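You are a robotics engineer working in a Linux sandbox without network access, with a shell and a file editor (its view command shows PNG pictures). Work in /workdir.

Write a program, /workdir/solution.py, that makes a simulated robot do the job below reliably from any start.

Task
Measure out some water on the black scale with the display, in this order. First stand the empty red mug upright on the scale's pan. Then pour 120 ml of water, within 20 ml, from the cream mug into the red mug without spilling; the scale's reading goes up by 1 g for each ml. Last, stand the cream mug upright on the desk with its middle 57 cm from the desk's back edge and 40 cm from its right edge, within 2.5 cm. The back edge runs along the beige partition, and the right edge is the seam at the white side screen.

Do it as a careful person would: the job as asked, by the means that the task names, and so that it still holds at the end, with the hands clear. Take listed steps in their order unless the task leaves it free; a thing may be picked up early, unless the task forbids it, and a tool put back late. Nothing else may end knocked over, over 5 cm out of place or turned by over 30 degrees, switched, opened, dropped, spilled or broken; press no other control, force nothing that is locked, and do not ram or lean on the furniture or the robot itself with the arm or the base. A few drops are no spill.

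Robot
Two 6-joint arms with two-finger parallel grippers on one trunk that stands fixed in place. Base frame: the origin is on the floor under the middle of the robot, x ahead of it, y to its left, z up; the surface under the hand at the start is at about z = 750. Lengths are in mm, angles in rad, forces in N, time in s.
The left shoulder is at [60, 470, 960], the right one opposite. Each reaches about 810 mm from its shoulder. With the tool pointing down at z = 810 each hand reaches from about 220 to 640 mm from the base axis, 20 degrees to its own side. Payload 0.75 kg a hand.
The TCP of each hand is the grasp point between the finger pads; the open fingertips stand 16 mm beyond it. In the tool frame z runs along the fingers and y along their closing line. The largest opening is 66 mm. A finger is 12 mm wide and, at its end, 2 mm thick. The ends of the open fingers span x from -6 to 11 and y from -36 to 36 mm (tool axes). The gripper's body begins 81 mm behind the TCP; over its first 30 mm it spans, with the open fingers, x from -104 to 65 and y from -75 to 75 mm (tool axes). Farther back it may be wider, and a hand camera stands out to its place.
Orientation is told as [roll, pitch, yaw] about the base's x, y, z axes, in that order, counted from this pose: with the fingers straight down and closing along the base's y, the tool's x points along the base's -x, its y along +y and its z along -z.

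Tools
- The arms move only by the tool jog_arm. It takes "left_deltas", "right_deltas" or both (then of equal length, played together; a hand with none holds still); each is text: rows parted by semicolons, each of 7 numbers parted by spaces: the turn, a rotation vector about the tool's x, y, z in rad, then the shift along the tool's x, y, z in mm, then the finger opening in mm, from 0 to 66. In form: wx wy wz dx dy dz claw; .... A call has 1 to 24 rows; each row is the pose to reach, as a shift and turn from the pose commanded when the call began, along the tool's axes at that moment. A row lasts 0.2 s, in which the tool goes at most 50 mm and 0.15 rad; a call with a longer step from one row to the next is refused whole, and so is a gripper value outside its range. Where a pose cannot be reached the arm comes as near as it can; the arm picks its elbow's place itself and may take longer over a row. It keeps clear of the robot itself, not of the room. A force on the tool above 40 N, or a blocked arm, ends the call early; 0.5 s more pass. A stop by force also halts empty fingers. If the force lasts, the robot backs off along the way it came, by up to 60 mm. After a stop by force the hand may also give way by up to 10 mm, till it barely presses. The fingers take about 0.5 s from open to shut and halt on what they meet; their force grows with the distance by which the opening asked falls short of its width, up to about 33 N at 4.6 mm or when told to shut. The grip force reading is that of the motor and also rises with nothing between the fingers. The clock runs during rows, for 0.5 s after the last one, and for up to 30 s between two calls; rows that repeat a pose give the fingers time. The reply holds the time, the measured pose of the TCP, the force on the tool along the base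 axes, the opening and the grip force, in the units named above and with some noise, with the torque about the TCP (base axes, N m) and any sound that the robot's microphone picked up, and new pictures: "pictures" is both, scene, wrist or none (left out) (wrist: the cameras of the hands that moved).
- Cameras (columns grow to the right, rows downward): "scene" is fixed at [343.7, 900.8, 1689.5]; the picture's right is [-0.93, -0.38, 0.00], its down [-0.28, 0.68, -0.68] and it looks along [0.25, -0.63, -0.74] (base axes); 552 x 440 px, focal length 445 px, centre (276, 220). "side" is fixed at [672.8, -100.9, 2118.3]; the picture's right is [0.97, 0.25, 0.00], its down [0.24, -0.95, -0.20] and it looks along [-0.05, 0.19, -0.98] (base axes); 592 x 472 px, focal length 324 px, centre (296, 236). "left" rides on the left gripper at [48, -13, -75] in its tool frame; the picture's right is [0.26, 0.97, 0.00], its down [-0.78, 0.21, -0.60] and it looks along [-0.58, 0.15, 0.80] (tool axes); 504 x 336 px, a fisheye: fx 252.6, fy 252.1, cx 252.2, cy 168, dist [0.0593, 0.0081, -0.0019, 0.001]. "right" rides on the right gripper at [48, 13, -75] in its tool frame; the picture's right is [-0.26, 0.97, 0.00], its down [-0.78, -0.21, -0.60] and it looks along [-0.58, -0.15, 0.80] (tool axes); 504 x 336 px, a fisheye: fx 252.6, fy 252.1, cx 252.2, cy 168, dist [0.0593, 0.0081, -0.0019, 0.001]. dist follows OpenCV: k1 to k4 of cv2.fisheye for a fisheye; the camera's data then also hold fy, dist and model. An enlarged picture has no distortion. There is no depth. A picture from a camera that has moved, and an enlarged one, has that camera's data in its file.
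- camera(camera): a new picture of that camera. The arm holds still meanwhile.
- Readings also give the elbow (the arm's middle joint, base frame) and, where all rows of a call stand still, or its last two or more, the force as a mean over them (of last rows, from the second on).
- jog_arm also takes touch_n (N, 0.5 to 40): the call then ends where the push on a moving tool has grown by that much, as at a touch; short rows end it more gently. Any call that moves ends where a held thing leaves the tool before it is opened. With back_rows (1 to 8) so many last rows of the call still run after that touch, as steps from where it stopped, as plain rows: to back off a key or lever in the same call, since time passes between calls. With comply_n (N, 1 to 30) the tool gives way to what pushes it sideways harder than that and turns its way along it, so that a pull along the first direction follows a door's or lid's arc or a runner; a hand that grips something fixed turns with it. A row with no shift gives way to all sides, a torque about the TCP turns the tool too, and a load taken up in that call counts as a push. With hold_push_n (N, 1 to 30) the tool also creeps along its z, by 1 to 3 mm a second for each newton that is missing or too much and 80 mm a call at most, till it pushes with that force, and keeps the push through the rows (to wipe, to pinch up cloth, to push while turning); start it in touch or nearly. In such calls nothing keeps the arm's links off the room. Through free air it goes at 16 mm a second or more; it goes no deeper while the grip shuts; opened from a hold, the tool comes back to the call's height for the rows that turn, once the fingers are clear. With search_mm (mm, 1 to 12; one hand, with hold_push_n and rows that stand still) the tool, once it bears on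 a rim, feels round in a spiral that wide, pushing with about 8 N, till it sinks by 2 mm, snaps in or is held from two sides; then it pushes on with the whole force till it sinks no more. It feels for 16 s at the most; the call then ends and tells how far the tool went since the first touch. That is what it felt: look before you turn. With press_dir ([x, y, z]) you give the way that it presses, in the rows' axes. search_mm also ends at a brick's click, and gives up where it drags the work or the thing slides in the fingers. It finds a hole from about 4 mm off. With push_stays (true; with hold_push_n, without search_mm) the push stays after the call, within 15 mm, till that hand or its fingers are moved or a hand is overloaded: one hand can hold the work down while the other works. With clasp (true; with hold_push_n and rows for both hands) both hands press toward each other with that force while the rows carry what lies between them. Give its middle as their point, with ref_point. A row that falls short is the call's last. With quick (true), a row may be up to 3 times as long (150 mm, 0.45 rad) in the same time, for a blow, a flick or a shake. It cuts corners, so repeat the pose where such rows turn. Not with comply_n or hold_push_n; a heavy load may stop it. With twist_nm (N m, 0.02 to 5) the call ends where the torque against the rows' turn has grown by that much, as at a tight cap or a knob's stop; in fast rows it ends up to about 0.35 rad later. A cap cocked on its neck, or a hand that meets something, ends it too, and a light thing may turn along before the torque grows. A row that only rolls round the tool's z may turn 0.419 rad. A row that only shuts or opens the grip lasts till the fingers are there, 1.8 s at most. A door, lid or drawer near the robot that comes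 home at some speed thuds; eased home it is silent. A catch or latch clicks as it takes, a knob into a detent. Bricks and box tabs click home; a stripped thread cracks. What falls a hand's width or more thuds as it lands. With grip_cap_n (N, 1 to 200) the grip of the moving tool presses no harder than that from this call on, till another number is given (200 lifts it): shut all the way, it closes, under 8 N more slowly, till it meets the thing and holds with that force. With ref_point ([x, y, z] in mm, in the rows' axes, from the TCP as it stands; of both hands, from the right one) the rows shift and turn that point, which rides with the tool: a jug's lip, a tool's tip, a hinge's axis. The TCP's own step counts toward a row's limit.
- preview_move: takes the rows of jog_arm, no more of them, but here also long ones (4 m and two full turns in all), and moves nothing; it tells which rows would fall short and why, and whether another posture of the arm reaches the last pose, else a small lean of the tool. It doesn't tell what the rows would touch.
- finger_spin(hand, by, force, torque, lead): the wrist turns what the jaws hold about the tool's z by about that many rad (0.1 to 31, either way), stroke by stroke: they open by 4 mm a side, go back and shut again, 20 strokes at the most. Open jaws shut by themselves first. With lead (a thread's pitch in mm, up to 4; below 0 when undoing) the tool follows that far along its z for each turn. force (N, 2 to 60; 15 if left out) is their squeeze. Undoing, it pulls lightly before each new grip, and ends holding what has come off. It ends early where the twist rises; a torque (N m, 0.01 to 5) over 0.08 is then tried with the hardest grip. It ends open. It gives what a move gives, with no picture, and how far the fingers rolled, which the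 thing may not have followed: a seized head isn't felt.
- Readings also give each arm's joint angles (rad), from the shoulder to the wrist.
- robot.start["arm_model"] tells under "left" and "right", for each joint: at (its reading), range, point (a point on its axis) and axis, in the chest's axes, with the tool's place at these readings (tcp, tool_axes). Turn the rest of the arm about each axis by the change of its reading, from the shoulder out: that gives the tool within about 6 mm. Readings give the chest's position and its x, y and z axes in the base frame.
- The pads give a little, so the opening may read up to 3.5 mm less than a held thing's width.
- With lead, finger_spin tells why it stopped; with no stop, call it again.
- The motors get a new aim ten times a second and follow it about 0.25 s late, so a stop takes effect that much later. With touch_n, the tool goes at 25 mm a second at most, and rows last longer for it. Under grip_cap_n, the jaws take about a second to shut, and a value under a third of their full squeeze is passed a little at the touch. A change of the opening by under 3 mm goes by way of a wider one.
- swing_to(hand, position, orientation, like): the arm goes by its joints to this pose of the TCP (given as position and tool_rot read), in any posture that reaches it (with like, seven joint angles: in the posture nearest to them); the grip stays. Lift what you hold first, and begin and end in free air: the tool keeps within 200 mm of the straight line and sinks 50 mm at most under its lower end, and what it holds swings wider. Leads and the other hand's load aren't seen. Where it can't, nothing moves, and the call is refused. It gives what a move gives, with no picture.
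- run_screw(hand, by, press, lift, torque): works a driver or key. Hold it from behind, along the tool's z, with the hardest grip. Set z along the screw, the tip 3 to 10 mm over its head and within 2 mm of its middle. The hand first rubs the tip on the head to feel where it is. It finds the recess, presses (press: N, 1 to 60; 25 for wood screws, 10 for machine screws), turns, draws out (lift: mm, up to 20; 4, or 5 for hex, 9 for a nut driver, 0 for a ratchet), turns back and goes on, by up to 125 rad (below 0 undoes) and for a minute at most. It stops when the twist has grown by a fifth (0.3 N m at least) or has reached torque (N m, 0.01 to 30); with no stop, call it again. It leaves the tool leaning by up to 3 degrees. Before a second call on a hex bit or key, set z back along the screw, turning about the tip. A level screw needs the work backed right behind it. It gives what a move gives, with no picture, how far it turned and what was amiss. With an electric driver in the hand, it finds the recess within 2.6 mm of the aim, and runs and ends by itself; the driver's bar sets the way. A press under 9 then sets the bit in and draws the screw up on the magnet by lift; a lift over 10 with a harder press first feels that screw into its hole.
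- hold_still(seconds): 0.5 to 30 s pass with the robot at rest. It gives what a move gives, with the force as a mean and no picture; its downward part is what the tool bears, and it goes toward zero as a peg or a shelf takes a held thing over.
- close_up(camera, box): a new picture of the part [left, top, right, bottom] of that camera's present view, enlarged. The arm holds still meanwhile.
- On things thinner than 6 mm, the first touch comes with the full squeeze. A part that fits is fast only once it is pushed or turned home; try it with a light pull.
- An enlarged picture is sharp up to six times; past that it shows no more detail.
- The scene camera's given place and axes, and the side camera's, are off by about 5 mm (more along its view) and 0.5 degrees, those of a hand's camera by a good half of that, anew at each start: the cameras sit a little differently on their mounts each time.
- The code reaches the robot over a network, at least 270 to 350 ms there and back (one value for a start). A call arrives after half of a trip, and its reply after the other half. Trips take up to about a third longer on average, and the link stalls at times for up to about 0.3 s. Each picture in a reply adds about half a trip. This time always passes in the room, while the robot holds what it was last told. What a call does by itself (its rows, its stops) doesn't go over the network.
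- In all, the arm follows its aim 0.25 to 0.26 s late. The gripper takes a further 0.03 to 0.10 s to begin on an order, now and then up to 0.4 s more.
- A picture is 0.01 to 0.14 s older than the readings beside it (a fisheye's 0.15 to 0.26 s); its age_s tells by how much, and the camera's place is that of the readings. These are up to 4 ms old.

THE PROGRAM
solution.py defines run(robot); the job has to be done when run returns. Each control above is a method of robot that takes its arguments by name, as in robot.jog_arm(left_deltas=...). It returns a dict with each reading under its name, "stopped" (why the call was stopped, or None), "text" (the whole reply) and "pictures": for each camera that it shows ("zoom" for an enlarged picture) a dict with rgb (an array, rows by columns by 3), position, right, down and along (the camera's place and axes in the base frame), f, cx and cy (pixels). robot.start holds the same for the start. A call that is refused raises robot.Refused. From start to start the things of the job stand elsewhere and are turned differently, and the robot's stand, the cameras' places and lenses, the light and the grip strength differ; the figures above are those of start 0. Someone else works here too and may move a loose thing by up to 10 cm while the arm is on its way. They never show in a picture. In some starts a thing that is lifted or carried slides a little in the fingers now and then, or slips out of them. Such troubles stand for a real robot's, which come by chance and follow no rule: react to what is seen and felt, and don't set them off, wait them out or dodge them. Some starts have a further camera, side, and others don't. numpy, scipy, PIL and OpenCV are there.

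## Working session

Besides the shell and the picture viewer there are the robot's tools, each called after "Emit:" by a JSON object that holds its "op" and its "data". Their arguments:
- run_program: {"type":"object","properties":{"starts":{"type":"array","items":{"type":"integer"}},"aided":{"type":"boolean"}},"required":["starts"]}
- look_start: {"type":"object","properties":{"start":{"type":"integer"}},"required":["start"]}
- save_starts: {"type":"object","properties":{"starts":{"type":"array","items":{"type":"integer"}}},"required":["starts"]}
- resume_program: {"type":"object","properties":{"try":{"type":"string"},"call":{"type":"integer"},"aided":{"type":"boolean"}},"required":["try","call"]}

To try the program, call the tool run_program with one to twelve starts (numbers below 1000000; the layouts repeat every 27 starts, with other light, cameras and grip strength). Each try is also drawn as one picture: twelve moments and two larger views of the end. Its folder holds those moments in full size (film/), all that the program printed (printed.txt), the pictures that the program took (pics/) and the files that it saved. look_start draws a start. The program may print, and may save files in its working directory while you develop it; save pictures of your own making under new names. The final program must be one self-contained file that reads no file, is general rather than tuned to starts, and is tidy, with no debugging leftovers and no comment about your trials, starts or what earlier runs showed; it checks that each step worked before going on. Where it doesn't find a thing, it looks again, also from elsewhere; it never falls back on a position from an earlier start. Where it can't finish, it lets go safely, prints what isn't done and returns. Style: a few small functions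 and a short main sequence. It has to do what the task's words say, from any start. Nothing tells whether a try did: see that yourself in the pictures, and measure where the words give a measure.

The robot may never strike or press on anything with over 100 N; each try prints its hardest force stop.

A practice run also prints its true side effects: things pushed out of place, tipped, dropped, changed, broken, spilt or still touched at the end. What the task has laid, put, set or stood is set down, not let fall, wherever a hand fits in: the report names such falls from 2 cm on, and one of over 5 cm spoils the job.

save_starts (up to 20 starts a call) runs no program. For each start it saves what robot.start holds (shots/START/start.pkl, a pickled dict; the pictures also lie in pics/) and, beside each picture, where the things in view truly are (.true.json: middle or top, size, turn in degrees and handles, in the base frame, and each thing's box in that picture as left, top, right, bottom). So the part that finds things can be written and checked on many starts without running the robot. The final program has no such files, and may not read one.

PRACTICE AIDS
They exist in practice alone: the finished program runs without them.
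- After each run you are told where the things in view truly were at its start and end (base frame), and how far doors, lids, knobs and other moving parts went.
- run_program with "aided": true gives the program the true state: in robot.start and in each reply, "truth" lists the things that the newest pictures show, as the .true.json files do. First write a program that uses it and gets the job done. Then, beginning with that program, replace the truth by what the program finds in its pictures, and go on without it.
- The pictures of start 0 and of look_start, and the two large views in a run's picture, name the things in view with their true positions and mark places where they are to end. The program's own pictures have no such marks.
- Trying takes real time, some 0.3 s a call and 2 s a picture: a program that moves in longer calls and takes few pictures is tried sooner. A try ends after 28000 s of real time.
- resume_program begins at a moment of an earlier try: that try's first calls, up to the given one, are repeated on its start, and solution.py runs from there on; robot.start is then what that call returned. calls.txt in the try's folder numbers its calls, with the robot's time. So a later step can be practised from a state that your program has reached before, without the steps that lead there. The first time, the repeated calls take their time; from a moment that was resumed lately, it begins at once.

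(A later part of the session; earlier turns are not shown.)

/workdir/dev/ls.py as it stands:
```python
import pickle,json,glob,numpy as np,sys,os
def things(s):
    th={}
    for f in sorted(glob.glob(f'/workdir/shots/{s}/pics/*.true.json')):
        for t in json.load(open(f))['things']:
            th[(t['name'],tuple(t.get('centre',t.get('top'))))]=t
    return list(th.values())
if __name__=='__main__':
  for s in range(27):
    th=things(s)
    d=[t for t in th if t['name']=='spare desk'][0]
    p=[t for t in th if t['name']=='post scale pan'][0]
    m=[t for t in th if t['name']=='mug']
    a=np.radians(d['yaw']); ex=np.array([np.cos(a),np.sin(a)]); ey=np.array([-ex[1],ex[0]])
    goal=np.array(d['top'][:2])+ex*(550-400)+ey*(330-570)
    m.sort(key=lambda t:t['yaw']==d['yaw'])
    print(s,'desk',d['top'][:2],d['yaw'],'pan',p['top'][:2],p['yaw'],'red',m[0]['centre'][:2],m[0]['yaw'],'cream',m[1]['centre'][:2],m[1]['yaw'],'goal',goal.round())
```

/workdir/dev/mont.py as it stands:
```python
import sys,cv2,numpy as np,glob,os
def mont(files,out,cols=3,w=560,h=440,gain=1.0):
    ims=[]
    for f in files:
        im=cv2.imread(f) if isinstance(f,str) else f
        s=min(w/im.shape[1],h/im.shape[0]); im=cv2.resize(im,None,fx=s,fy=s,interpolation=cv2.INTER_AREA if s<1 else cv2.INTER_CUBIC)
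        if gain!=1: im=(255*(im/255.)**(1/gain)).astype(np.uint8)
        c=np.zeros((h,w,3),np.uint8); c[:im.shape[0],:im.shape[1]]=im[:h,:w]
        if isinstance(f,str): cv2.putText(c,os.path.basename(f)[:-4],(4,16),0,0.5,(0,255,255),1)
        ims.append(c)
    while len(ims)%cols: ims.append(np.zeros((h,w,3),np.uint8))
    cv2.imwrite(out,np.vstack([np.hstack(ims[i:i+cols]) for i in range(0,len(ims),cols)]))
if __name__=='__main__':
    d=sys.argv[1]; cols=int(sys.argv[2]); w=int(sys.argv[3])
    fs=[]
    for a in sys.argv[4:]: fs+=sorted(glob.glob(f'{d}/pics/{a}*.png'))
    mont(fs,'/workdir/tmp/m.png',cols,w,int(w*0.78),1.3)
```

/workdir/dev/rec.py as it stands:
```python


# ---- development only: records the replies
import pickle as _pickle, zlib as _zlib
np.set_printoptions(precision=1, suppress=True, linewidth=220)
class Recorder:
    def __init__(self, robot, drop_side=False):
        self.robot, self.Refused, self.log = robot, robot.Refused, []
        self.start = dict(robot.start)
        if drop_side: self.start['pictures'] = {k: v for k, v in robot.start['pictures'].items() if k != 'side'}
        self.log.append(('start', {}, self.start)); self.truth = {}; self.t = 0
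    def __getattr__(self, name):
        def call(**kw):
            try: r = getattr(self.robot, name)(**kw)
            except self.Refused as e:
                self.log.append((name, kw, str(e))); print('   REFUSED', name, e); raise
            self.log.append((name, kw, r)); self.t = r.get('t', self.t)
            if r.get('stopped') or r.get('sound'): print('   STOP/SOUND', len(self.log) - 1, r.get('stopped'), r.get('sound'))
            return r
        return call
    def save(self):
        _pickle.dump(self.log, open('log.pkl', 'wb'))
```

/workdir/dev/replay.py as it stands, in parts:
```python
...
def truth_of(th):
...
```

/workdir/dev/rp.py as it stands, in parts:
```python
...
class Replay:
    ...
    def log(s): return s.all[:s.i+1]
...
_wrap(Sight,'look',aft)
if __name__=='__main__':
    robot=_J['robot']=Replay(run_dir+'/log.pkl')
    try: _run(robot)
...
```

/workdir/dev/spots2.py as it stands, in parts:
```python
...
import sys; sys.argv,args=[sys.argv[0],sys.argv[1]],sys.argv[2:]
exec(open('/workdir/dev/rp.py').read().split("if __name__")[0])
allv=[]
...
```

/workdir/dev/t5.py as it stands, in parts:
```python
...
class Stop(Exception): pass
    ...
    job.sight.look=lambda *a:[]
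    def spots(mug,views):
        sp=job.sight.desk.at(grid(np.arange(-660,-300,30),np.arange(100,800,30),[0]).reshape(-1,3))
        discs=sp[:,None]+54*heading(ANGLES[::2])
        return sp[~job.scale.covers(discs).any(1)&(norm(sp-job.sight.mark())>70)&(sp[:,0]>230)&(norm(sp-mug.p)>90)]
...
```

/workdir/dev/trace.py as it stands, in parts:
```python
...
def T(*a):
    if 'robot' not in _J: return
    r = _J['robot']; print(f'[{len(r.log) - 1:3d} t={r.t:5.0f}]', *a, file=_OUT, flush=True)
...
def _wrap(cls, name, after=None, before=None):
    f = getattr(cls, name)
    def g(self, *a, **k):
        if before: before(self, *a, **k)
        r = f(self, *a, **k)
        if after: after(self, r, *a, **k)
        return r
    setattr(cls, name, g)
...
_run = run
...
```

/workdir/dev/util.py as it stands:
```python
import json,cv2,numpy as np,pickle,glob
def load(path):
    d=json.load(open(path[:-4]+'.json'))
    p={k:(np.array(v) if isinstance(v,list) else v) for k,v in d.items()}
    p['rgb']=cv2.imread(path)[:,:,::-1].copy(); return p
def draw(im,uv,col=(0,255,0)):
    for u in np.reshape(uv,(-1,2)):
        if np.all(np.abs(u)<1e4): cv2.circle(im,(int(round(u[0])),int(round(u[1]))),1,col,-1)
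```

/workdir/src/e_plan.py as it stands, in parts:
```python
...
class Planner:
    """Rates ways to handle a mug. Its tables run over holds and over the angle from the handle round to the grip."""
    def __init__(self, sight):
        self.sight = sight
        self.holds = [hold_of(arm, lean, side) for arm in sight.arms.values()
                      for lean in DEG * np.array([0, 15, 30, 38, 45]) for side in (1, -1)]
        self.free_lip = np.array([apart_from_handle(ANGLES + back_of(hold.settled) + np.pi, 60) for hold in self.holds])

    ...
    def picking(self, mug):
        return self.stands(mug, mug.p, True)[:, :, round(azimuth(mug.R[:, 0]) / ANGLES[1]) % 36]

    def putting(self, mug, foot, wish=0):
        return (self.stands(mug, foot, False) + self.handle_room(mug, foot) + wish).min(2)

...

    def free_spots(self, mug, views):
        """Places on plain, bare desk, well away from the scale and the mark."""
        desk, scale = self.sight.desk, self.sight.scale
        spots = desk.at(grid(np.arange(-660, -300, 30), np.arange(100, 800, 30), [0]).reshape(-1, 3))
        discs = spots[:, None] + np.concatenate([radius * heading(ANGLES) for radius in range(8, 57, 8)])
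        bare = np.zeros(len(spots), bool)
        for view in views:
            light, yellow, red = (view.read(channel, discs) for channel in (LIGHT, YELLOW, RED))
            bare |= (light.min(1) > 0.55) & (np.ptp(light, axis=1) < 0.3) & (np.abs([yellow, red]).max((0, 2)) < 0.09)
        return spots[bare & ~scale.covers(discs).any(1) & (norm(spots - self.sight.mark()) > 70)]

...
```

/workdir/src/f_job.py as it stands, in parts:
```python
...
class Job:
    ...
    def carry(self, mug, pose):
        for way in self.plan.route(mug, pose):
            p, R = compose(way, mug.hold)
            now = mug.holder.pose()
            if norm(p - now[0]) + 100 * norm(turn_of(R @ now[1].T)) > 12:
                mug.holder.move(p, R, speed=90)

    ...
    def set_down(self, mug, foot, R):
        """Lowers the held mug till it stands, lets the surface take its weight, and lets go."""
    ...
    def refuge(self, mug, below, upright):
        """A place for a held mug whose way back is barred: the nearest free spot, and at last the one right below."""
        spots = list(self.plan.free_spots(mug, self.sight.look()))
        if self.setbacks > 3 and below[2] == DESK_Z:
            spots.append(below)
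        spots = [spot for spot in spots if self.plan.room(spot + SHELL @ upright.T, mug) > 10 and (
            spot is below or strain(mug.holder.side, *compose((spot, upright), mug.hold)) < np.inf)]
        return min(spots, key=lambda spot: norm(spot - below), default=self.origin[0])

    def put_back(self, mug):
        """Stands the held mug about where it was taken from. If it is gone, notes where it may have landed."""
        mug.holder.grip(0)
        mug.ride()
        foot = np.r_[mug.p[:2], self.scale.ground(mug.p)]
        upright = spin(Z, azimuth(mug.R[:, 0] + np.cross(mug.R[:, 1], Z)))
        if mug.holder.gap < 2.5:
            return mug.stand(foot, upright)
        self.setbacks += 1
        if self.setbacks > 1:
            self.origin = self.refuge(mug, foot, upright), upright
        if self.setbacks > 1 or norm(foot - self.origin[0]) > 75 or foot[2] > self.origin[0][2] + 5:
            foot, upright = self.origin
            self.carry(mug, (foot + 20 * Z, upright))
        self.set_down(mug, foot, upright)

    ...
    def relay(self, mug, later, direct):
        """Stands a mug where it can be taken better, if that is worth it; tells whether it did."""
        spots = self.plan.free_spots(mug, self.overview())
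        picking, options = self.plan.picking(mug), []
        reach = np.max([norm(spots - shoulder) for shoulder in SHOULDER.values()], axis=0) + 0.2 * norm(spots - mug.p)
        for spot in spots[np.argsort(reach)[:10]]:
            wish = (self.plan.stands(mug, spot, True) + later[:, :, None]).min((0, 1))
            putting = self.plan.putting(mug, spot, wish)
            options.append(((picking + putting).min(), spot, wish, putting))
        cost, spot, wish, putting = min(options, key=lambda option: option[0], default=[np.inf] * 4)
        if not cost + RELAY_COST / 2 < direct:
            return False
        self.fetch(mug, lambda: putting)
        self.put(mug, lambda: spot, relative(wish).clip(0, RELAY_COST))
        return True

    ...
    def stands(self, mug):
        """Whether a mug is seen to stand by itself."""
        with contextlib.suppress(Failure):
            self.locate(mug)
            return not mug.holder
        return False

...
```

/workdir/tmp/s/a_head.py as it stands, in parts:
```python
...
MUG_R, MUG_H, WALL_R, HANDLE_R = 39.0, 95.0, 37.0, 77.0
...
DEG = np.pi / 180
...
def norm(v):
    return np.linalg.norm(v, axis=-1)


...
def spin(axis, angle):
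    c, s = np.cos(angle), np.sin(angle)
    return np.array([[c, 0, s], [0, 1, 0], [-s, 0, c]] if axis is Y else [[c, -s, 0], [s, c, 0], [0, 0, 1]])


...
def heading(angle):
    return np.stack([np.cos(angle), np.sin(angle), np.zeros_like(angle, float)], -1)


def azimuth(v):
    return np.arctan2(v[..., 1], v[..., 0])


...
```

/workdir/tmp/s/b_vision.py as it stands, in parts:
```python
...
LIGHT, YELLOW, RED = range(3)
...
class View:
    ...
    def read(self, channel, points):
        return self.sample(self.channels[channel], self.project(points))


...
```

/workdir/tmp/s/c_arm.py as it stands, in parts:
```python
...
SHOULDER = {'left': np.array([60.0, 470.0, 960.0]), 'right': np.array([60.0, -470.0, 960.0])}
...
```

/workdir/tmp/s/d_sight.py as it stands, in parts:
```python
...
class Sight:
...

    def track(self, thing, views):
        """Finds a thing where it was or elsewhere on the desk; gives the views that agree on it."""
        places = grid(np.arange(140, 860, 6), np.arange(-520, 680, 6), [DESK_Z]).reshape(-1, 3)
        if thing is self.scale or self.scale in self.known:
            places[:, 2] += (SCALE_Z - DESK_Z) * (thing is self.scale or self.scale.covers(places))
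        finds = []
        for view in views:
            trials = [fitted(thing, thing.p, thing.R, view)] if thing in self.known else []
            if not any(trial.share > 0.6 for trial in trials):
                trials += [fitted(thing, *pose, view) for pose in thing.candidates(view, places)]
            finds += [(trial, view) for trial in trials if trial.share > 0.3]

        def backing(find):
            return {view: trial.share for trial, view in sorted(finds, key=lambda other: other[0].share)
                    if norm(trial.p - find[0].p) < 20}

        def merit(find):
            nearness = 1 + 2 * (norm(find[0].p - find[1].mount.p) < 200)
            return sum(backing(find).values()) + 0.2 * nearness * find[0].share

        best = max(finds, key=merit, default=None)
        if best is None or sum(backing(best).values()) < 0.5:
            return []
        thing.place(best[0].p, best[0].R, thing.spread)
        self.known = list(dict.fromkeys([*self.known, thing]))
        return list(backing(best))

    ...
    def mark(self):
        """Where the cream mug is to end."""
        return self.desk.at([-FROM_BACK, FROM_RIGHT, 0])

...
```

Emit:
{"op": "run_program", "data": {"starts": [117,136,137,144,151,162], "aided": true}}

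```text
start 117: the program ran to its end; ended at 594 s after 292 calls; force stops 0; side effects: none; picture: runs/035_start117/film.png
truly, at the start (base frame, mm): mug middle [377.0, -2.0, 797.0], turned 163.0 degrees; post scale pan top [600.0, 64.0, 768.0], turned -135.0 degrees; mug middle [431.0, -127.0, 797.0], turned -135.0 degrees; spare desk top [757.0, -35.0, 750.0], turned -135.0 degrees; usb stick middle [297.0, -113.0, 754.0], turned -95.0 degrees; eraser middle [354.0, -199.0, 756.0], turned -135.0 degrees; post scale tare button middle [488.0, 99.0, 769.0], slid to -0.0 (shut 0.0, open 2.0)
truly, at the end (base frame, mm): mug middle [594.0, 70.0, 815.0], turned -150.0 degrees; post scale pan top [600.0, 64.0, 768.0], turned -135.0 degrees; mug middle [485.0, -57.0, 797.0], turned -161.0 degrees; spare desk top [757.0, -35.0, 750.0], turned -135.0 degrees; front left aerial middle [379.0, -656.0, 799.0], turned to 63.7 degrees (shut 0.0, open 75.0); router power plug middle [298.0, -689.0, 777.0], turned -144.0 degrees; left aerial middle [382.0, -755.0, 835.0], turned to -11.8 degrees (shut 0.0, open -75.0); sticky note middle [287.0, -760.0, 814.0], turned -133.0 degrees; network plug middle [216.0, -740.0, 779.0], turned -144.0 degrees; wi-fi button middle [238.0, -796.0, 814.0], slid to -0.0 (shut 0.0, open 2.0); front right aerial middle [158.0, -789.0, 820.0], turned to -16.2 degrees (shut 0.0, open -75.0); rear left aerial middle [414.0, -777.0, 824.0], turned to -0.4 degrees (shut 0.0, open 75.0); pairing button middle [216.0, -813.0, 814.0], slid to -0.0 (shut 0.0, open 2.0); eraser middle [354.0, -199.0, 756.0], turned -135.0 degrees
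truly, parts that move: post scale tare button slides from 0 (shut) to 2 (open) mm: -0 at the start, -0 to -0 on the way, -0 at the end; front left aerial turns from 0 (shut) to 75 (open) degrees: 63.7 at the start, 63.7 to 63.7 on the way, 63.7 at the end; router power button slides from 0 (shut) to 2 (open) mm: -0 at the start, -0 to -0 on the way, -0 at the end; left aerial turns from 0 (shut) to -75 (open) degrees: -11.8 at the start, -11.8 to -11.8 on the way, -11.8 at the end; wi-fi button slides from 0 (shut) to 2 (open) mm: -0 at the start, -0 to -0 on the way, -0 at the end; front right aerial turns from 0 (shut) to -75 (open) degrees: -16.2 at the start, -16.2 to -16.2 on the way, -16.2 at the end; rear left aerial turns from 0 (shut) to 75 (open) degrees: -0.4 at the start, -0.4 to -0.4 on the way, -0.4 at the end; pairing button slides from 0 (shut) to 2 (open) mm: -0 at the start, -0 to -0 on the way, -0 at the end
Trying again, since the left hand cannot set the red mug down at [587.  73. 768.].
Trying again, since the left hand cannot set the cream mug down at [499. -64. 750.].
Done: standing the red mug on the scale.
Done: pouring 120 ml (124 ml weighed).
Done: standing the cream mug on its mark.

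start 136: the program ran to its end; ended at 334 s after 164 calls; force stops 0; side effects: none; picture: runs/035_start136/film.png
truly, at the start (base frame, mm): mug middle [425.0, 11.0, 797.0], turned 39.0 degrees; post scale pan top [592.0, 73.0, 768.0], turned -135.0 degrees; mug middle [528.0, -158.0, 797.0], turned -135.0 degrees; spare desk top [757.0, -35.0, 750.0], turned -135.0 degrees; post scale tare button middle [479.0, 108.0, 769.0], slid to -0.0 (shut 0.0, open 2.0); eraser middle [346.0, -190.0, 756.0], turned -135.0 degrees; usb stick middle [297.0, -113.0, 754.0], turned -95.0 degrees; post scale middle [579.0, 86.0, 759.0], turned -135.0 degrees
truly, at the end (base frame, mm): mug middle [585.0, 98.0, 815.0], turned 57.0 degrees; post scale pan top [592.0, 73.0, 768.0], turned -135.0 degrees; mug middle [365.0, -81.0, 797.0], turned -100.0 degrees; spare desk top [757.0, -35.0, 750.0], turned -135.0 degrees; front left aerial middle [379.0, -656.0, 799.0], turned to 63.7 degrees (shut 0.0, open 75.0); router power plug middle [298.0, -689.0, 777.0], turned -144.0 degrees; sticky note middle [287.0, -760.0, 814.0], turned -133.0 degrees; left aerial middle [382.0, -755.0, 835.0], turned to -11.8 degrees (shut 0.0, open -75.0); network plug middle [216.0, -740.0, 779.0], turned -144.0 degrees; front right aerial middle [158.0, -789.0, 820.0], turned to -16.2 degrees (shut 0.0, open -75.0); wi-fi button middle [238.0, -796.0, 814.0], slid to -0.0 (shut 0.0, open 2.0); rear left aerial middle [414.0, -777.0, 824.0], turned to -0.4 degrees (shut 0.0, open 75.0); pairing button middle [216.0, -813.0, 814.0], slid to -0.0 (shut 0.0, open 2.0); eraser middle [346.0, -190.0, 756.0], turned -135.0 degrees
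truly, parts that move: post scale tare button slides from 0 (shut) to 2 (open) mm: -0 at the start, -0 to -0 on the way, -0 at the end; front left aerial turns from 0 (shut) to 75 (open) degrees: 63.7 at the start, 63.7 to 63.7 on the way, 63.7 at the end; left aerial turns from 0 (shut) to -75 (open) degrees: -11.8 at the start, -11.8 to -11.8 on the way, -11.8 at the end; wi-fi button slides from 0 (shut) to 2 (open) mm: -0 at the start, -0 to -0 on the way, -0 at the end; front right aerial turns from 0 (shut) to -75 (open) degrees: -16.2 at the start, -16.2 to -16.2 on the way, -16.2 at the end; rear left aerial turns from 0 (shut) to 75 (open) degrees: -0.4 at the start, -0.4 to -0.4 on the way, -0.4 at the end; pairing button slides from 0 (shut) to 2 (open) mm: -0 at the start, -0 to -0 on the way, -0 at the end
Trying again, since the cream mug is sliding out of the fingers.
Giving up, since there is no way to take the cream mug.
Done: standing the red mug on the scale.
Not done: pouring 120 ml (0 ml weighed).
Not done: standing the cream mug on its mark.

start 137: the program ran to its end; ended at 344 s after 164 calls; force stops 0; side effects: none; picture: runs/035_start137/film.png
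truly, at the start (base frame, mm): mug middle [382.0, 31.0, 797.0], turned 73.0 degrees; post scale pan top [612.0, 53.0, 768.0], turned -135.0 degrees; mug middle [513.0, -187.0, 797.0], turned -135.0 degrees; spare desk top [757.0, -35.0, 750.0], turned -135.0 degrees; post scale tare button middle [499.0, 88.0, 769.0], slid to -0.0 (shut 0.0, open 2.0); usb stick middle [297.0, -113.0, 754.0], turned -95.0 degrees; eraser middle [366.0, -210.0, 756.0], turned -135.0 degrees; post scale middle [599.0, 66.0, 759.0], turned -135.0 degrees
truly, at the end (base frame, mm): mug middle [608.0, 80.0, 815.0], turned 45.0 degrees; post scale pan top [612.0, 53.0, 768.0], turned -135.0 degrees; mug middle [351.0, -70.0, 797.0], turned -111.0 degrees; spare desk top [757.0, -35.0, 750.0], turned -135.0 degrees; front left aerial middle [379.0, -656.0, 799.0], turned to 63.7 degrees (shut 0.0, open 75.0); router power plug middle [298.0, -689.0, 777.0], turned -144.0 degrees; sticky note middle [287.0, -760.0, 814.0], turned -133.0 degrees; network plug middle [216.0, -740.0, 779.0], turned -144.0 degrees; front right aerial middle [158.0, -789.0, 820.0], turned to -16.2 degrees (shut 0.0, open -75.0); wi-fi button middle [238.0, -796.0, 814.0], slid to -0.0 (shut 0.0, open 2.0); eraser middle [366.0, -210.0, 756.0], turned -135.0 degrees; pairing button middle [216.0, -813.0, 814.0], slid to -0.0 (shut 0.0, open 2.0)
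truly, parts that move: post scale tare button slides from 0 (shut) to 2 (open) mm: -0 at the start, -0 to -0 on the way, -0 at the end; front left aerial turns from 0 (shut) to 75 (open) degrees: 63.7 at the start, 63.7 to 63.7 on the way, 63.7 at the end; left aerial turns from 0 (shut) to -75 (open) degrees: -11.8 at the start, -11.8 to -11.8 on the way, -11.8 at the end; front right aerial turns from 0 (shut) to -75 (open) degrees: -16.2 at the start, -16.2 to -16.2 on the way, -16.2 at the end; rear left aerial turns from 0 (shut) to 75 (open) degrees: -0.4 at the start, -0.4 to -0.4 on the way, -0.4 at the end; wi-fi button slides from 0 (shut) to 2 (open) mm: -0 at the start, -0 to -0 on the way, -0 at the end; pairing button slides from 0 (shut) to 2 (open) mm: -0 at the start, -0 to -0 on the way, -0 at the end
Giving up, since there is no way to take the cream mug.
Done: standing the red mug on the scale.
Not done: pouring 120 ml (0 ml weighed).
Not done: standing the cream mug on its mark.

start 144: the program ran to its end; ended at 468 s after 238 calls; force stops 0; side effects: none; picture: runs/035_start144/film.png
truly, at the start (base frame, mm): mug middle [377.0, -2.0, 797.0], turned 163.0 degrees; post scale pan top [600.0, 64.0, 768.0], turned -135.0 degrees; mug middle [431.0, -127.0, 797.0], turned -135.0 degrees; spare desk top [757.0, -35.0, 750.0], turned -135.0 degrees; eraser middle [354.0, -199.0, 756.0], turned -135.0 degrees; usb stick middle [297.0, -113.0, 754.0], turned -95.0 degrees; post scale tare button middle [488.0, 99.0, 769.0], slid to -0.0 (shut 0.0, open 2.0)
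truly, at the end (base frame, mm): mug middle [567.0, 80.0, 815.0], turned 165.0 degrees; post scale pan top [600.0, 64.0, 768.0], turned -135.0 degrees; mug middle [491.0, -56.0, 797.0], turned -60.0 degrees; spare desk top [757.0, -35.0, 750.0], turned -135.0 degrees; front left aerial middle [379.0, -656.0, 799.0], turned to 63.7 degrees (shut 0.0, open 75.0); router power plug middle [298.0, -689.0, 777.0], turned -144.0 degrees; sticky note middle [287.0, -760.0, 814.0], turned -133.0 degrees; left aerial middle [382.0, -755.0, 835.0], turned to -11.8 degrees (shut 0.0, open -75.0); network plug middle [216.0, -740.0, 779.0], turned -144.0 degrees; wi-fi button middle [238.0, -796.0, 814.0], slid to -0.0 (shut 0.0, open 2.0); front right aerial middle [158.0, -789.0, 820.0], turned to -16.2 degrees (shut 0.0, open -75.0); rear left aerial middle [414.0, -777.0, 824.0], turned to -0.4 degrees (shut 0.0, open 75.0); pairing button middle [216.0, -813.0, 814.0], slid to -0.0 (shut 0.0, open 2.0); eraser middle [354.0, -199.0, 756.0], turned -135.0 degrees
truly, parts that move: post scale tare button slides from 0 (shut) to 2 (open) mm: -0 at the start, -0 to -0 on the way, -0 at the end; front left aerial turns from 0 (shut) to 75 (open) degrees: 63.7 at the start, 63.7 to 63.7 on the way, 63.7 at the end; router power button slides from 0 (shut) to 2 (open) mm: -0 at the start, -0 to -0 on the way, -0 at the end; left aerial turns from 0 (shut) to -75 (open) degrees: -11.8 at the start, -11.8 to -11.8 on the way, -11.8 at the end; wi-fi button slides from 0 (shut) to 2 (open) mm: -0 at the start, -0 to -0 on the way, -0 at the end; front right aerial turns from 0 (shut) to -75 (open) degrees: -16.2 at the start, -16.2 to -16.2 on the way, -16.2 at the end; rear left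 aerial turns from 0 (shut) to 75 (open) degrees: -0.4 at the start, -0.4 to -0.4 on the way, -0.4 at the end; pairing button slides from 0 (shut) to 2 (open) mm: -0 at the start, -0 to -0 on the way, -0 at the end
Trying again, since the left hand cannot set the cream mug down at [494. -50. 750.].
Done: standing the red mug on the scale.
Done: pouring 120 ml (124 ml weighed).
Done: standing the cream mug on its mark.

start 151: the program ran to its end; ended at 373 s after 188 calls; force stops 0; side effects: none; picture: runs/035_start151/film.png
truly, at the start (base frame, mm): mug middle [401.0, 30.0, 797.0], turned -62.0 degrees; post scale pan top [611.0, 54.0, 768.0], turned -135.0 degrees; mug middle [489.0, -209.0, 797.0], turned -135.0 degrees; spare desk top [757.0, -35.0, 750.0], turned -135.0 degrees; usb stick middle [297.0, -113.0, 754.0], turned -95.0 degrees; eraser middle [365.0, -209.0, 756.0], turned -135.0 degrees; post scale tare button middle [498.0, 88.0, 769.0], slid to -0.0 (shut 0.0, open 2.0); post scale middle [598.0, 67.0, 759.0], turned -135.0 degrees
truly, at the end (base frame, mm): mug middle [612.0, 64.0, 815.0], turned -5.0 degrees; post scale pan top [611.0, 54.0, 768.0], turned -135.0 degrees; mug middle [492.0, -68.0, 797.0], turned -97.0 degrees; spare desk top [757.0, -35.0, 750.0], turned -135.0 degrees; front left aerial middle [379.0, -656.0, 799.0], turned to 63.7 degrees (shut 0.0, open 75.0); router power plug middle [298.0, -689.0, 777.0], turned -144.0 degrees; sticky note middle [287.0, -760.0, 814.0], turned -133.0 degrees; left aerial middle [382.0, -755.0, 835.0], turned to -11.8 degrees (shut 0.0, open -75.0); network plug middle [216.0, -740.0, 779.0], turned -144.0 degrees; front right aerial middle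 [158.0, -789.0, 820.0], turned to -16.2 degrees (shut 0.0, open -75.0); wi-fi button middle [238.0, -796.0, 814.0], slid to -0.0 (shut 0.0, open 2.0); pairing button middle [216.0, -813.0, 814.0], slid to -0.0 (shut 0.0, open 2.0); rear left aerial middle [414.0, -777.0, 824.0], turned to -0.4 degrees (shut 0.0, open 75.0); eraser middle [365.0, -209.0, 756.0], turned -135.0 degrees
truly, parts that move: post scale tare button slides from 0 (shut) to 2 (open) mm: -0 at the start, -0 to -0 on the way, -0 at the end; router power button slides from 0 (shut) to 2 (open) mm: -0 at the start, -0 to -0 on the way, -0 at the end; left aerial turns from 0 (shut) to -75 (open) degrees: -11.8 at the start, -11.8 to -11.8 on the way, -11.8 at the end; front right aerial turns from 0 (shut) to -75 (open) degrees: -16.2 at the start, -16.2 to -16.2 on the way, -16.2 at the end; rear left aerial turns from 0 (shut) to 75 (open) degrees: -0.4 at the start, -0.4 to -0.4 on the way, -0.4 at the end; front left aerial turns from 0 (shut) to 75 (open) degrees: 63.7 at the start, 63.7 to 63.7 on the way, 63.7 at the end; wi-fi button slides from 0 (shut) to 2 (open) mm: -0 at the start, -0 to -0 on the way, -0 at the end; pairing button slides from 0 (shut) to 2 (open) mm: -0 at the start, -0 to -0 on the way, -0 at the end
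Done: standing the red mug on the scale.
Done: pouring 120 ml (112 ml weighed).
Done: standing the cream mug on its mark.

start 162: the program ran to its end; ended at 423 s after 217 calls; force stops 0; side effects: none; picture: runs/035_start162/film.png
truly, at the start (base frame, mm): mug middle [470.0, 107.0, 797.0], turned -16.0 degrees; post scale pan top [672.0, 134.0, 768.0], turned -135.0 degrees; mug middle [545.0, -117.0, 797.0], turned -135.0 degrees; spare desk top [827.0, 35.0, 750.0], turned -135.0 degrees; eraser middle [426.0, -129.0, 756.0], turned -135.0 degrees; usb stick middle [368.0, -42.0, 754.0], turned -95.0 degrees; post scale tare button middle [559.0, 169.0, 769.0], slid to -0.0 (shut 0.0, open 2.0)
truly, at the end (base frame, mm): mug middle [672.0, 150.0, 815.0], turned 24.0 degrees; post scale pan top [672.0, 134.0, 768.0], turned -135.0 degrees; mug middle [567.0, 5.0, 797.0], turned -70.0 degrees; spare desk top [827.0, 35.0, 750.0], turned -135.0 degrees; router power plug middle [368.0, -618.0, 777.0], turned -144.0 degrees; front right aerial middle [229.0, -719.0, 820.0], turned to -16.2 degrees (shut 0.0, open -75.0); sticky note middle [358.0, -689.0, 814.0], turned -133.0 degrees; network plug middle [286.0, -669.0, 779.0], turned -144.0 degrees; front left aerial middle [450.0, -585.0, 799.0], turned to 63.7 degrees (shut 0.0, open 75.0); pairing button middle [286.0, -742.0, 814.0], slid to -0.0 (shut 0.0, open 2.0); left aerial middle [452.0, -684.0, 835.0], turned to -11.8 degrees (shut 0.0, open -75.0); rear left aerial middle [485.0, -706.0, 824.0], turned to -0.4 degrees (shut 0.0, open 75.0); wireless router middle [374.0, -747.0, 782.0], turned -144.0 degrees; right aerial middle [262.0, -811.0, 824.0], turned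 to -5.1 degrees (shut 0.0, open -75.0)
truly, parts that move: post scale tare button slides from 0 (shut) to 2 (open) mm: -0 at the start, -0 to -0 on the way, -0 at the end; front right aerial turns from 0 (shut) to -75 (open) degrees: -16.2 at the start, -16.2 to -16.2 on the way, -16.2 at the end; router power button slides from 0 (shut) to 2 (open) mm: -0 at the start, -0 to -0 on the way, -0 at the end; front left aerial turns from 0 (shut) to 75 (open) degrees: 63.7 at the start, 63.7 to 63.7 on the way, 63.7 at the end; wi-fi button slides from 0 (shut) to 2 (open) mm: -0 at the start, -0 to -0 on the way, -0 at the end; left aerial turns from 0 (shut) to -75 (open) degrees: -11.8 at the start, -11.8 to -11.8 on the way, -11.8 at the end; pairing button slides from 0 (shut) to 2 (open) mm: -0 at the start, -0 to -0 on the way, -0 at the end; rear left aerial turns from 0 (shut) to 75 (open) degrees: -0.4 at the start, -0.4 to -0.4 on the way, -0.4 at the end
Done: standing the red mug on the scale.
Done: pouring 120 ml (127 ml weighed).
Done: standing the cream mug on its mark.
```

```bash
cd /workdir/dev; for s in 136 137; do grep -v "look\|display\|settle\|find_" ../runs/035_start$s/trace.txt | cut -c1-170; grep "look" ../runs/035_start$s/trace.txt | tail -12 | head -6| sed 's/.*cream mug/cream/; s/| play.*//'; done; python sum.py 035 | cut -c1-330
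```

```text
[ 56 t=  114] TAKE red left [380.   -2.5 823.1] lean 38 facing -90 grip-handle 153
[ 60 t=  124] lifted [ 1.6  0.  35.8] M 1.07
[ 63 t=  126] route [[417, -13, 805], [580, 91, 805], [580, 91, 805]]
[ 68 t=  135] SET red mug [580.1  91.3 767.8] handle 70
[101 t=  205] TAKE cream right [ 525.8 -109.8  823.2] lean 30 facing 45 grip-handle -101
[105 t=  216] lifted [-0.  -0.8 29.9] M 1.24
[108 t=  217] route [[565, -117, 787], [389, -31, 787], [389, -31, 787]]
[112 t=  225] SET cream mug [388.8 -31.4 749.9] handle -100
[121 t=  240] relay True inf
[133 t=  267] TAKE cream left [352.2 -31.4 823.1] lean 45 facing -105 grip-handle -95
[137 t=  277] lifted [-0.6  1.2 32. ] M 1.25
[140 t=  279] !!! Mishap the cream mug is sliding out of the fingers
[141 t=  282] SET cream mug [376.8 -54.9 750. ] handle -85
[162 t=  331] relay False inf
[162 t=  331] !!! Failure there is no way to take the cream mug
[164 t=  331] END poured 0 mark [494.5 -54.1 749.9]
cream scri [ 1  7 -2] h-18 tilt 19.9/19 hold r37 bite16 lean-9 roll-0 gap 5.0 raw 17 
cream scri [ 0  4 -1] h-19 tilt 0.2/2 hold r36 bite17 lean-9 roll-0 gap 5.0 raw 17 
cream risc [4 3 0] h-5 
cream scle [4 3 0] h-5 
cream scle [4 4 1] h-5 
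cream scle [12  5 -4] h15 tilt 14.4/16 hold r38 bite8 lean31 roll-2 gap 5.9 raw 5 
[ 76 t=  152] TAKE red left [375.2 -16.  823.2] lean 45 facing -25 grip-handle -175
[ 80 t=  167] lifted [-1.3  0.9 34.7] M 1.07
[ 83 t=  169] route [[389, 14, 805], [598, 76, 805], [598, 76, 805]]
[ 88 t=  178] SET red mug [597.8  76.  767.8] handle 50
[120 t=  249] TAKE cream right [ 502.4 -142.3  823. ] lean 15 facing 55 grip-handle -89
[124 t=  259] lifted [-0.1 -0.3 32.7] M 1.22
[127 t=  261] route [[530, -158, 787], [361, -44, 787], [361, -44, 787]]
[131 t=  268] SET cream mug [361.1 -43.6 749.9] handle -120
[140 t=  284] relay True inf
[162 t=  341] relay False inf
[162 t=  341] !!! Failure there is no way to take the cream mug
[164 t=  341] END poured 0 mark [488.4 -45.6 749.9]
cream  [4 7 0] h-0
cream risc [2 4 0] h0 
cream risc [3 5 0] h0 
cream scri [ 2  9 -1] h-9 tilt 2.8/1 hold r33 bite19 lean-12 roll-0 gap 4.5 raw 22 
cream scri [ 0  9 -3] h-9 tilt 0.7/3 hold r34 bite19 lean-12 roll-1 gap 4.5 raw 20 
cream risc [0 8 0] h-9 
035_start117 seam2.5 Rl45 [ 56 !!! Mishap the left hand cannot set the red mug down at [587.  73. 768.] Rl45 Cr15 Cl45 300 B67.0/66.2 404 B68.9/68.9 424 [241 !!! Mishap the left hand cannot set the cream mug down at [499. -64. 750.] Cr30 t=  593] goal [13.  2.] (bbox 4, axis 22)
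035_start136 seam3.2 Rl38 Cr30 Cl45 [140 !!! Mishap the cream mug is sliding out of the fingers [162 !!! Failure there is no way to take the cream mug t=  331] goal [-115.  -15.] (bbox 119, axis 113)
035_start137 seam2.0 Rl45 Cr15 [162 !!! Failure there is no way to take the cream mug t=  341] goal [-127.   -5.] (bbox 131, axis 123)
035_start144 seam5.2 Rl38 Cr15 Cl45 300 B67.0/66.4 403 B69.3/69.0 424 [191 !!! Mishap the left hand cannot set the cream mug down at [494. -50. 750.] Cr30 t=  467] goal [5. 8.] (bbox 10, axis 17)
035_start151 seam5.9 Rl45 Cr15 Cl45 300 B67.0/67.0 412 t=  372] goal [12. -2.] (bbox 16, axis 15)
035_start162 seam5.4 Rl45 Cr38 Cl45 300 B67.0/67.0 405 B69.6/69.6 427 t=  421] goal [13.  0.] (bbox 18, axis 13)
```

```bash
cd /workdir/dev; cat > rl.py <<'E'
"""Replays a run and prints the relay options"""
import sys; sys.argv,args=[sys.argv[0],sys.argv[1]],sys.argv[2:]
exec(open('/workdir/dev/rp.py').read().split("if __name__")[0])
_fs=Planner.free_spots
def fs(pl,mug,views):
    sp=_fs(pl,mug,views); print('spots',sp[(sp[:,0]<520)&(sp[:,1]>-130),:2].round().astype(int).tolist()); 
    later=_J['later']; picking=pl.picking(mug); print(' mug',mug.p,azimuth(mug.R[:,0])/DEG,'direct',(picking+later).min(),'later by hold',later.min(1))
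    print(' picking by hold',picking.min(1))
    reach = np.max([norm(sp - shoulder) for shoulder in SHOULDER.values()], axis=0) + 0.2 * norm(sp - mug.p)
    for spot in sp[np.argsort(reach)[:10]]:
        wish = (pl.stands(mug, spot, True) + later[:, :, None]).min((0, 1)); putting = pl.putting(mug, spot, wish)
        print('  ',spot[:2].round(),round(wish.min(),1),round((picking+putting).min(),1))
    return sp
Planner.free_spots=fs
_wrap(Job,'relay',before=lambda s,m,later,d:_J.update(later=later))
robot=_J['robot']=Replay(run_dir+'/log.pkl')
try: _run(robot)
except Done: pass
E
python rl.py 035_start137 > ../tmp/a.txt & python rl.py 035_start136 > ../tmp/b.txt; wait; cat ../tmp/a.txt ../tmp/b.txt
```

```text
spots [[361, -44], [383, -23], [404, -2], [426, 19], [382, -65], [404, -44], [381, -108], [403, -87], [424, -108]]
 mug [ 530.8 -166.6  750. ] -135.00001274321573 direct inf later by hold [inf inf inf inf inf inf inf 4.4 inf 0.  inf inf inf inf inf inf inf inf inf inf]
 picking by hold [inf inf inf inf inf inf inf inf inf inf 2.6 3.7 0.1 0.3 0.5 0.5 1.3 1.3 2.4 2.4]
   [404.  -2.] 2.4 3.0
   [383. -23.] 2.4 2.6
   [361. -44.] 2.4 2.5
   [404. -44.] 2.8 3.0
   [426.  19.] 2.4 3.5
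   [382. -65.] 3.1 3.2
   [403. -87.] 6.3 6.5
   [ 381. -108.] 7.7 7.8
   [ 424. -108.] 13.4 13.6
   [ 443. -257.] inf inf
spots [[445, -130]]
 mug [600.8  76.9 768. ] -109.999980822426 direct inf later by hold [inf inf inf inf inf inf inf 4.1 inf 0.  inf inf inf inf inf inf inf inf inf inf]
 picking by hold [inf inf inf inf inf inf inf inf inf inf inf inf inf inf inf inf inf inf inf inf]
   [ 445. -130.] inf inf
   [ 487. -130.] inf inf
   [ 465. -151.] inf inf
   [ 551. -110.] inf inf
   [ 529. -131.] inf inf
   [ 508. -152.] inf inf
   [ 486. -173.] inf inf
   [ 572. -132.] inf inf
   [ 465. -194.] inf inf
   [ 550. -153.] inf inf
Giving up, since there is no way to take the cream mug.
Done: standing the red mug on the scale.
Not done: pouring 120 ml (0 ml weighed).
Not done: standing the cream mug on its mark.
spots [[367, -52], [389, -31], [410, -10], [432, 10], [388, -74], [410, -53], [409, -95], [430, -117]]
 mug [ 547.  -141.3  750.1] -134.99997777747728 direct inf later by hold [inf inf inf inf inf 4.7 inf 3.3 inf 0.  inf inf inf inf inf inf inf inf inf inf]
 picking by hold [ inf  inf  inf  inf  inf  inf  inf  inf  inf  inf  7.8 14.   1.8  3.2  0.6  1.1  1.6  1.6  2.7  2.7]
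   [410. -10.] 2.4 3.1
   [389. -31.] 2.4 3.1
   [432.  10.] 2.4 3.5
   [367. -52.] 2.5 3.2
   [410. -53.] 3.4 4.1
   [388. -74.] 3.9 4.6
   [409. -95.] 8.3 9.0
   [ 430. -117.] 17.2 17.9
   [ 450. -223.] inf inf
   [ 471. -245.] inf inf
Trying again, since the cream mug is sliding out of the fingers.
spots []
 mug [581.5  89.3 768. ] -100.2016566718262 direct inf later by hold [inf inf inf inf inf 4.2 inf 3.  inf 0.  inf inf inf inf inf inf inf inf inf inf]
 picking by hold [inf inf inf inf inf inf inf inf inf inf inf inf inf inf inf inf inf inf inf inf]
   [ 451. -138.] inf inf
   [ 493. -139.] inf inf
   [579. -98.] inf inf
   [ 472. -160.] inf inf
   [ 557. -119.] inf inf
   [ 450. -181.] inf inf
   [ 536. -140.] inf inf
   [ 514. -160.] inf inf
   [ 493. -181.] inf inf
   [ 600. -119.] inf inf
Giving up, since there is no way to take the cream mug.
Done: standing the red mug on the scale.
Not done: pouring 120 ml (0 ml weighed).
Not done: standing the cream mug on its mark.
```

```bash
cd /workdir/dev; for s in 136 137; do grep "look" ../runs/035_start$s/trace.txt | tail -7 | sed 's/| scale.*| red/red/; s/| play.*//' | cut -c1-150; done; COLS=4 W=440 python rp.py 035_start137 141 149 158 162 > /dev/null
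```

```text
[140 t=  279] look sc le red mug sc [9 8 0] h-2| cream mug scle [12  5 -4] h15 tilt 14.4/16 hold r38 bite8 lean31 roll-2 gap 5.9 raw 5 
[151 t=  305] look sc red mug sc [9 8 1] h-2| cream mug sc [ -2 -28   1] h-142
[155 t=  313] look sc le red mug lesc [7 8 1] h3| cream mug le [5 6 1] h-0 
[160 t=  325] look sc ri red mug scri [7 9 1] h3| cream mug risc [5 4 1] h-0 
[162 t=  331] look sc red mug sc [7 9 1] h3| cream mug sc [ -7 -27   1] h-157
[163 t=  331] look sc red mug sc [7 9 1] h3| cream mug sc [ -7 -28   1] h-157
[164 t=  331] look sc red mug sc [7 9 1] h3| cream mug sc [ -7 -28   1] h-157
[140 t=  284] look sc ri red mug sc [ 7 12  0] h-0| cream mug risc [0 8 0] h-9 
[148 t=  305] look sc le red mug sc [ 7 12  0] h-0| cream mug sc [-17 -20   0] h-165 
[155 t=  322] look sc le red mug lesc [ 6 12  0] h5| cream mug le [3 9 1] h-4 
[160 t=  335] look sc ri red mug scri [ 6 13  0] h5| cream mug risc [4 8 1] h1 
[162 t=  341] look sc red mug sc [ 7 12  0] h-0| cream mug sc [-14 -21   0] h-155
[163 t=  341] look sc red mug sc [ 7 11  0] h-0| cream mug sc [-14 -21   1] h-155
[164 t=  341] look sc red mug sc [ 7 11  0] h-0| cream mug sc [-14 -21   1] h-155
```

View /workdir/tmp/m.png

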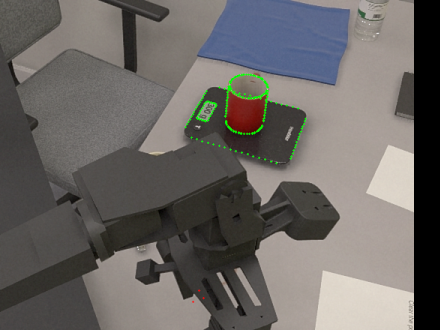

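```bash
cd /workdir/dev; COLS=3 W=552 python rp.py 035_start137 155 162 > /dev/null; cp ../tmp/m.png ../tmp/m2.png
```

```text
(no output)
```

View /workdir/tmp/m2.png

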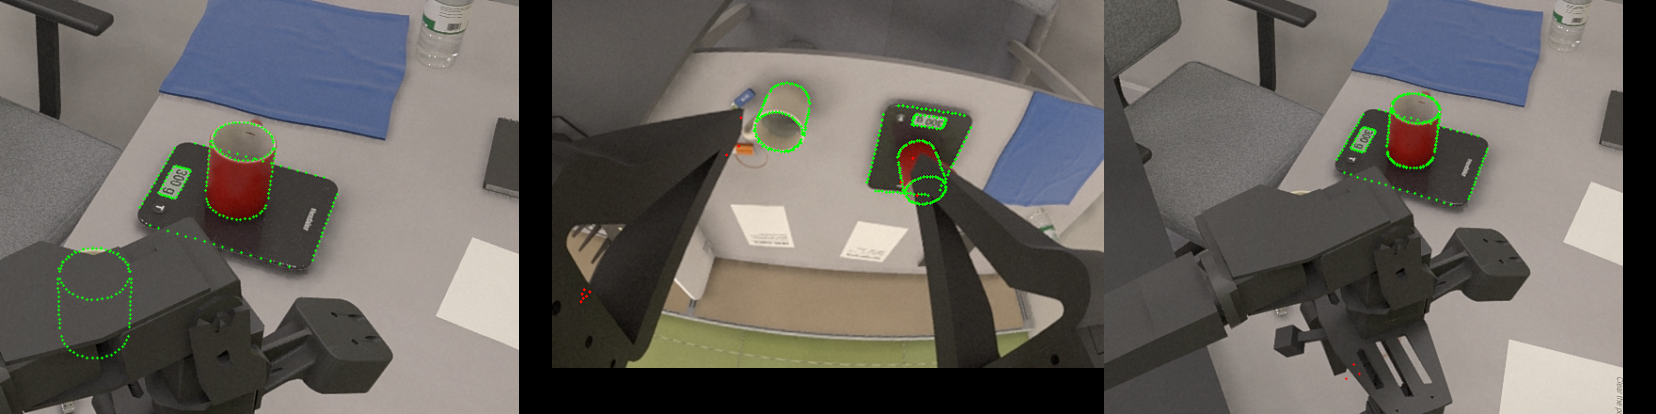

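```bash
cd /workdir; python - <<'E'
p='src/d_sight.py'; s=open(p).read()
s=s.replace('''            finds += [(trial, view) for trial in trials if trial.share > 0.3]
''','''            finds += [(trial, view) for trial in trials if trial.share > 0.3 and not self.taken(trial.p, thing)]
''')
s=s.replace('''    def track(self, thing, views):''','''    def taken(self, place, thing):
        """Whether this is the red mug's place, whose pale rim may pass for that of the cream one."""
        return thing is self.cream and self.red in self.known and norm(place - self.red.p) < 1.5 * MUG_R

    def track(self, thing, views):''')
open(p,'w').write(s)
p='src/e_plan.py'; s=open(p).read()
s=s.replace('''        self.sight = sight
        self.holds''','''        self.sight, self.bare = sight, False
        self.holds''')
s=s.replace('''        """Places on plain, bare desk, well away from the scale and the mark."""''','''        """Places that these or earlier views show as plain, bare desk, well away from the scale and the mark."""''')
s=s.replace('''        bare = np.zeros(len(spots), bool)
        for view in views:
            light, yellow, red = (view.read(channel, discs) for channel in (LIGHT, YELLOW, RED))
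            bare |= (light.min(1) > 0.55) & (np.ptp(light, axis=1) < 0.3) & (np.abs([yellow, red]).max((0, 2)) < 0.09)
        return spots[bare & ~scale''','''        for view in views:
            light, *tints = (view.read(channel, discs) for channel in (LIGHT, YELLOW, RED))
            self.bare |= (light.min(1) > 0.55) & (np.ptp(light, axis=1) < 0.3) & (np.abs(tints).max((0, 2)) < 0.09)
        return spots[self.bare & ~scale''')
s=s.replace("def free_spots(self, mug, views):","def free_spots(self, views):")
open(p,'w').write(s)
p='src/f_job.py'; s=open(p).read()
s=s.replace("free_spots(mug, ","free_spots(")
s=s.replace('''            options.append(((picking + putting).min(), spot, wish, putting))''','''            options.append(((picking + putting).min() + 3 / np.sum(norm(spots - spot) < 50), spot, wish, putting))''')
s=s.replace('''        if self.setbacks > 1 or norm(foot - self.origin[0]) > 75 or foot[2] > self.origin[0][2] + 5:
            foot, upright = self.origin
            self.carry(mug, (foot + 20 * Z, upright))
        self.set_down(mug, foot, upright)''','''        astray = norm(foot - self.origin[0])
        if self.setbacks > 1 or astray > 75 or foot[2] > self.origin[0][2] + 5:
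            foot, upright = self.origin
            self.carry(mug, (foot + 20 * Z, upright))
        self.set_down(mug, foot if astray > 35 else self.origin[0], upright)''')
open(p,'w').write(s)
E
sed -i 's/def spots(mug,views):/def spots(views,mug=None):\n        mug=job.cream/' dev/t5.py; cat dev/sum.py
```

```text
import sys,glob,re,pickle; sys.path.insert(0,'/workdir/dev')
from replay import *
for d in sorted(sum((glob.glob(f'/workdir/runs/{a}_start*') for a in sys.argv[1:]),[]),key=lambda d:(d[:17],int(d.split('start')[1]))):
    s=int(d.split('start')[1]); out=[]
    for l in open(d+'/trace.txt'):
        t=l[14:].strip()
        if t.startswith('TAKE'): w=t.split(); out.append(f"{w[1][0].upper()}{w[2][0]}{w[w.index('lean')+1]}")
        elif t.startswith('BURST'): out.append('B'+t.split()[2])
        elif t.startswith('reached'): out[-1]+='/'+t.split()[1]
        elif t.startswith('WEIGH'): out.append(t.split()[1])
        elif t.startswith('!!!') or 'Error' in l: out.append(l[:5]+t[:90])
        elif t.startswith('find_seam'): out.append('seam'+t.split()[1])
        elif t.startswith('route') and ', 885]' in t: out.append('HIGH')
        elif t.startswith('END'): out.append(l[5:13])
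    log=pickle.load(open(d+'/log.pkl','rb')); T=truth_of(things(s%27)); goal=T['desk'][0]+spin(Z,T['desk'][1])@[-570,400,0]
    ms=[t for n,k,r in log if isinstance(r,dict) for t in (r.get('truth') or []) if t['name']=='mug' and t['centre'][2]<805][-1:]
    for m in ms:
        c=np.array(m['centre']); e=(c-9.5*heading(m['yaw']*DEG)-goal)[:2]; out.append(f"goal {e.round()} (bbox {norm((c-goal)[:2]):.0f}, axis {norm((c-19*heading(m['yaw']*DEG)-goal)[:2]):.0f})")
    print(d.split('/')[-1],*out)
```

```bash
cd /workdir/dev; cat > bias.py <<'E'
"""Final error of the cream mug in the desk's axes, and its parts"""
import sys,glob,re,pickle; sys.path.insert(0,'/workdir/dev')
from replay import *
rows={}
for d in sorted(sum((glob.glob(f'/workdir/runs/{a}_start*') for a in sys.argv[1:]),[])):
    s=int(d.split('start')[1]); tr=open(d+'/trace.txt').read()
    if 'Failure' in tr or 'END' not in tr: continue
    log=pickle.load(open(d+'/log.pkl','rb')); T=truth_of(things(s%27)); Rd=spin(Z,T['desk'][1]); goal=T['desk'][0]+Rd@[-570,400,0]
    ms=[t for n,k,r in log if isinstance(r,dict) for t in (r.get('truth') or []) if t['name']=='mug' and t['centre'][2]<805][-1]
    e=(np.array(ms['centre'])-9.5*heading(ms['yaw']*DEG)-goal)@Rd
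    mark=np.array(re.search(r'END.*mark \[(.*)\]',tr)[1].split(),float); me=(mark-goal)@Rd
    sc=np.array([x for x in re.findall(r'scale \w+ \[([^\]]*)\]',tr)][-1].split(),float)@Rd
    cam=log[0][2]['pictures']['scene']['position']
    fam=('B' if abs(T['desk'][1]-np.pi/4)<.2 else 'A')+('s' if 'side' in log[0][2]['pictures'] else '')
    rows.setdefault(fam,[]).append([*e[:2],*me[:2],*sc[:2]])
    if fam[0]=='B': print(d.split('/')[-1],e[:2].round(),'mark',me[:2].round(),'scale',sc[:2].round(),'cam',np.round(cam))
for f,r in rows.items(): r=np.array(r); print(f,len(r),'mean',r.mean(0).round(1),'sd',r.std(0).round(1),'max',norm(r[:,:2]).max().round())
E
python bias.py 029 030 031 032 033 034 035
```

```text
As 30 mean [ 2.2 -1.2  4.8  7.3  3.9  3.9] sd [ 6.  24.5  3.8  3.2  4.1  2.5] max 136.0
A 29 mean [11.5 -4.9  9.9  9.2  5.4  4.6] sd [25.  27.8  5.3  4.1  3.3  3. ] max 147.0
```

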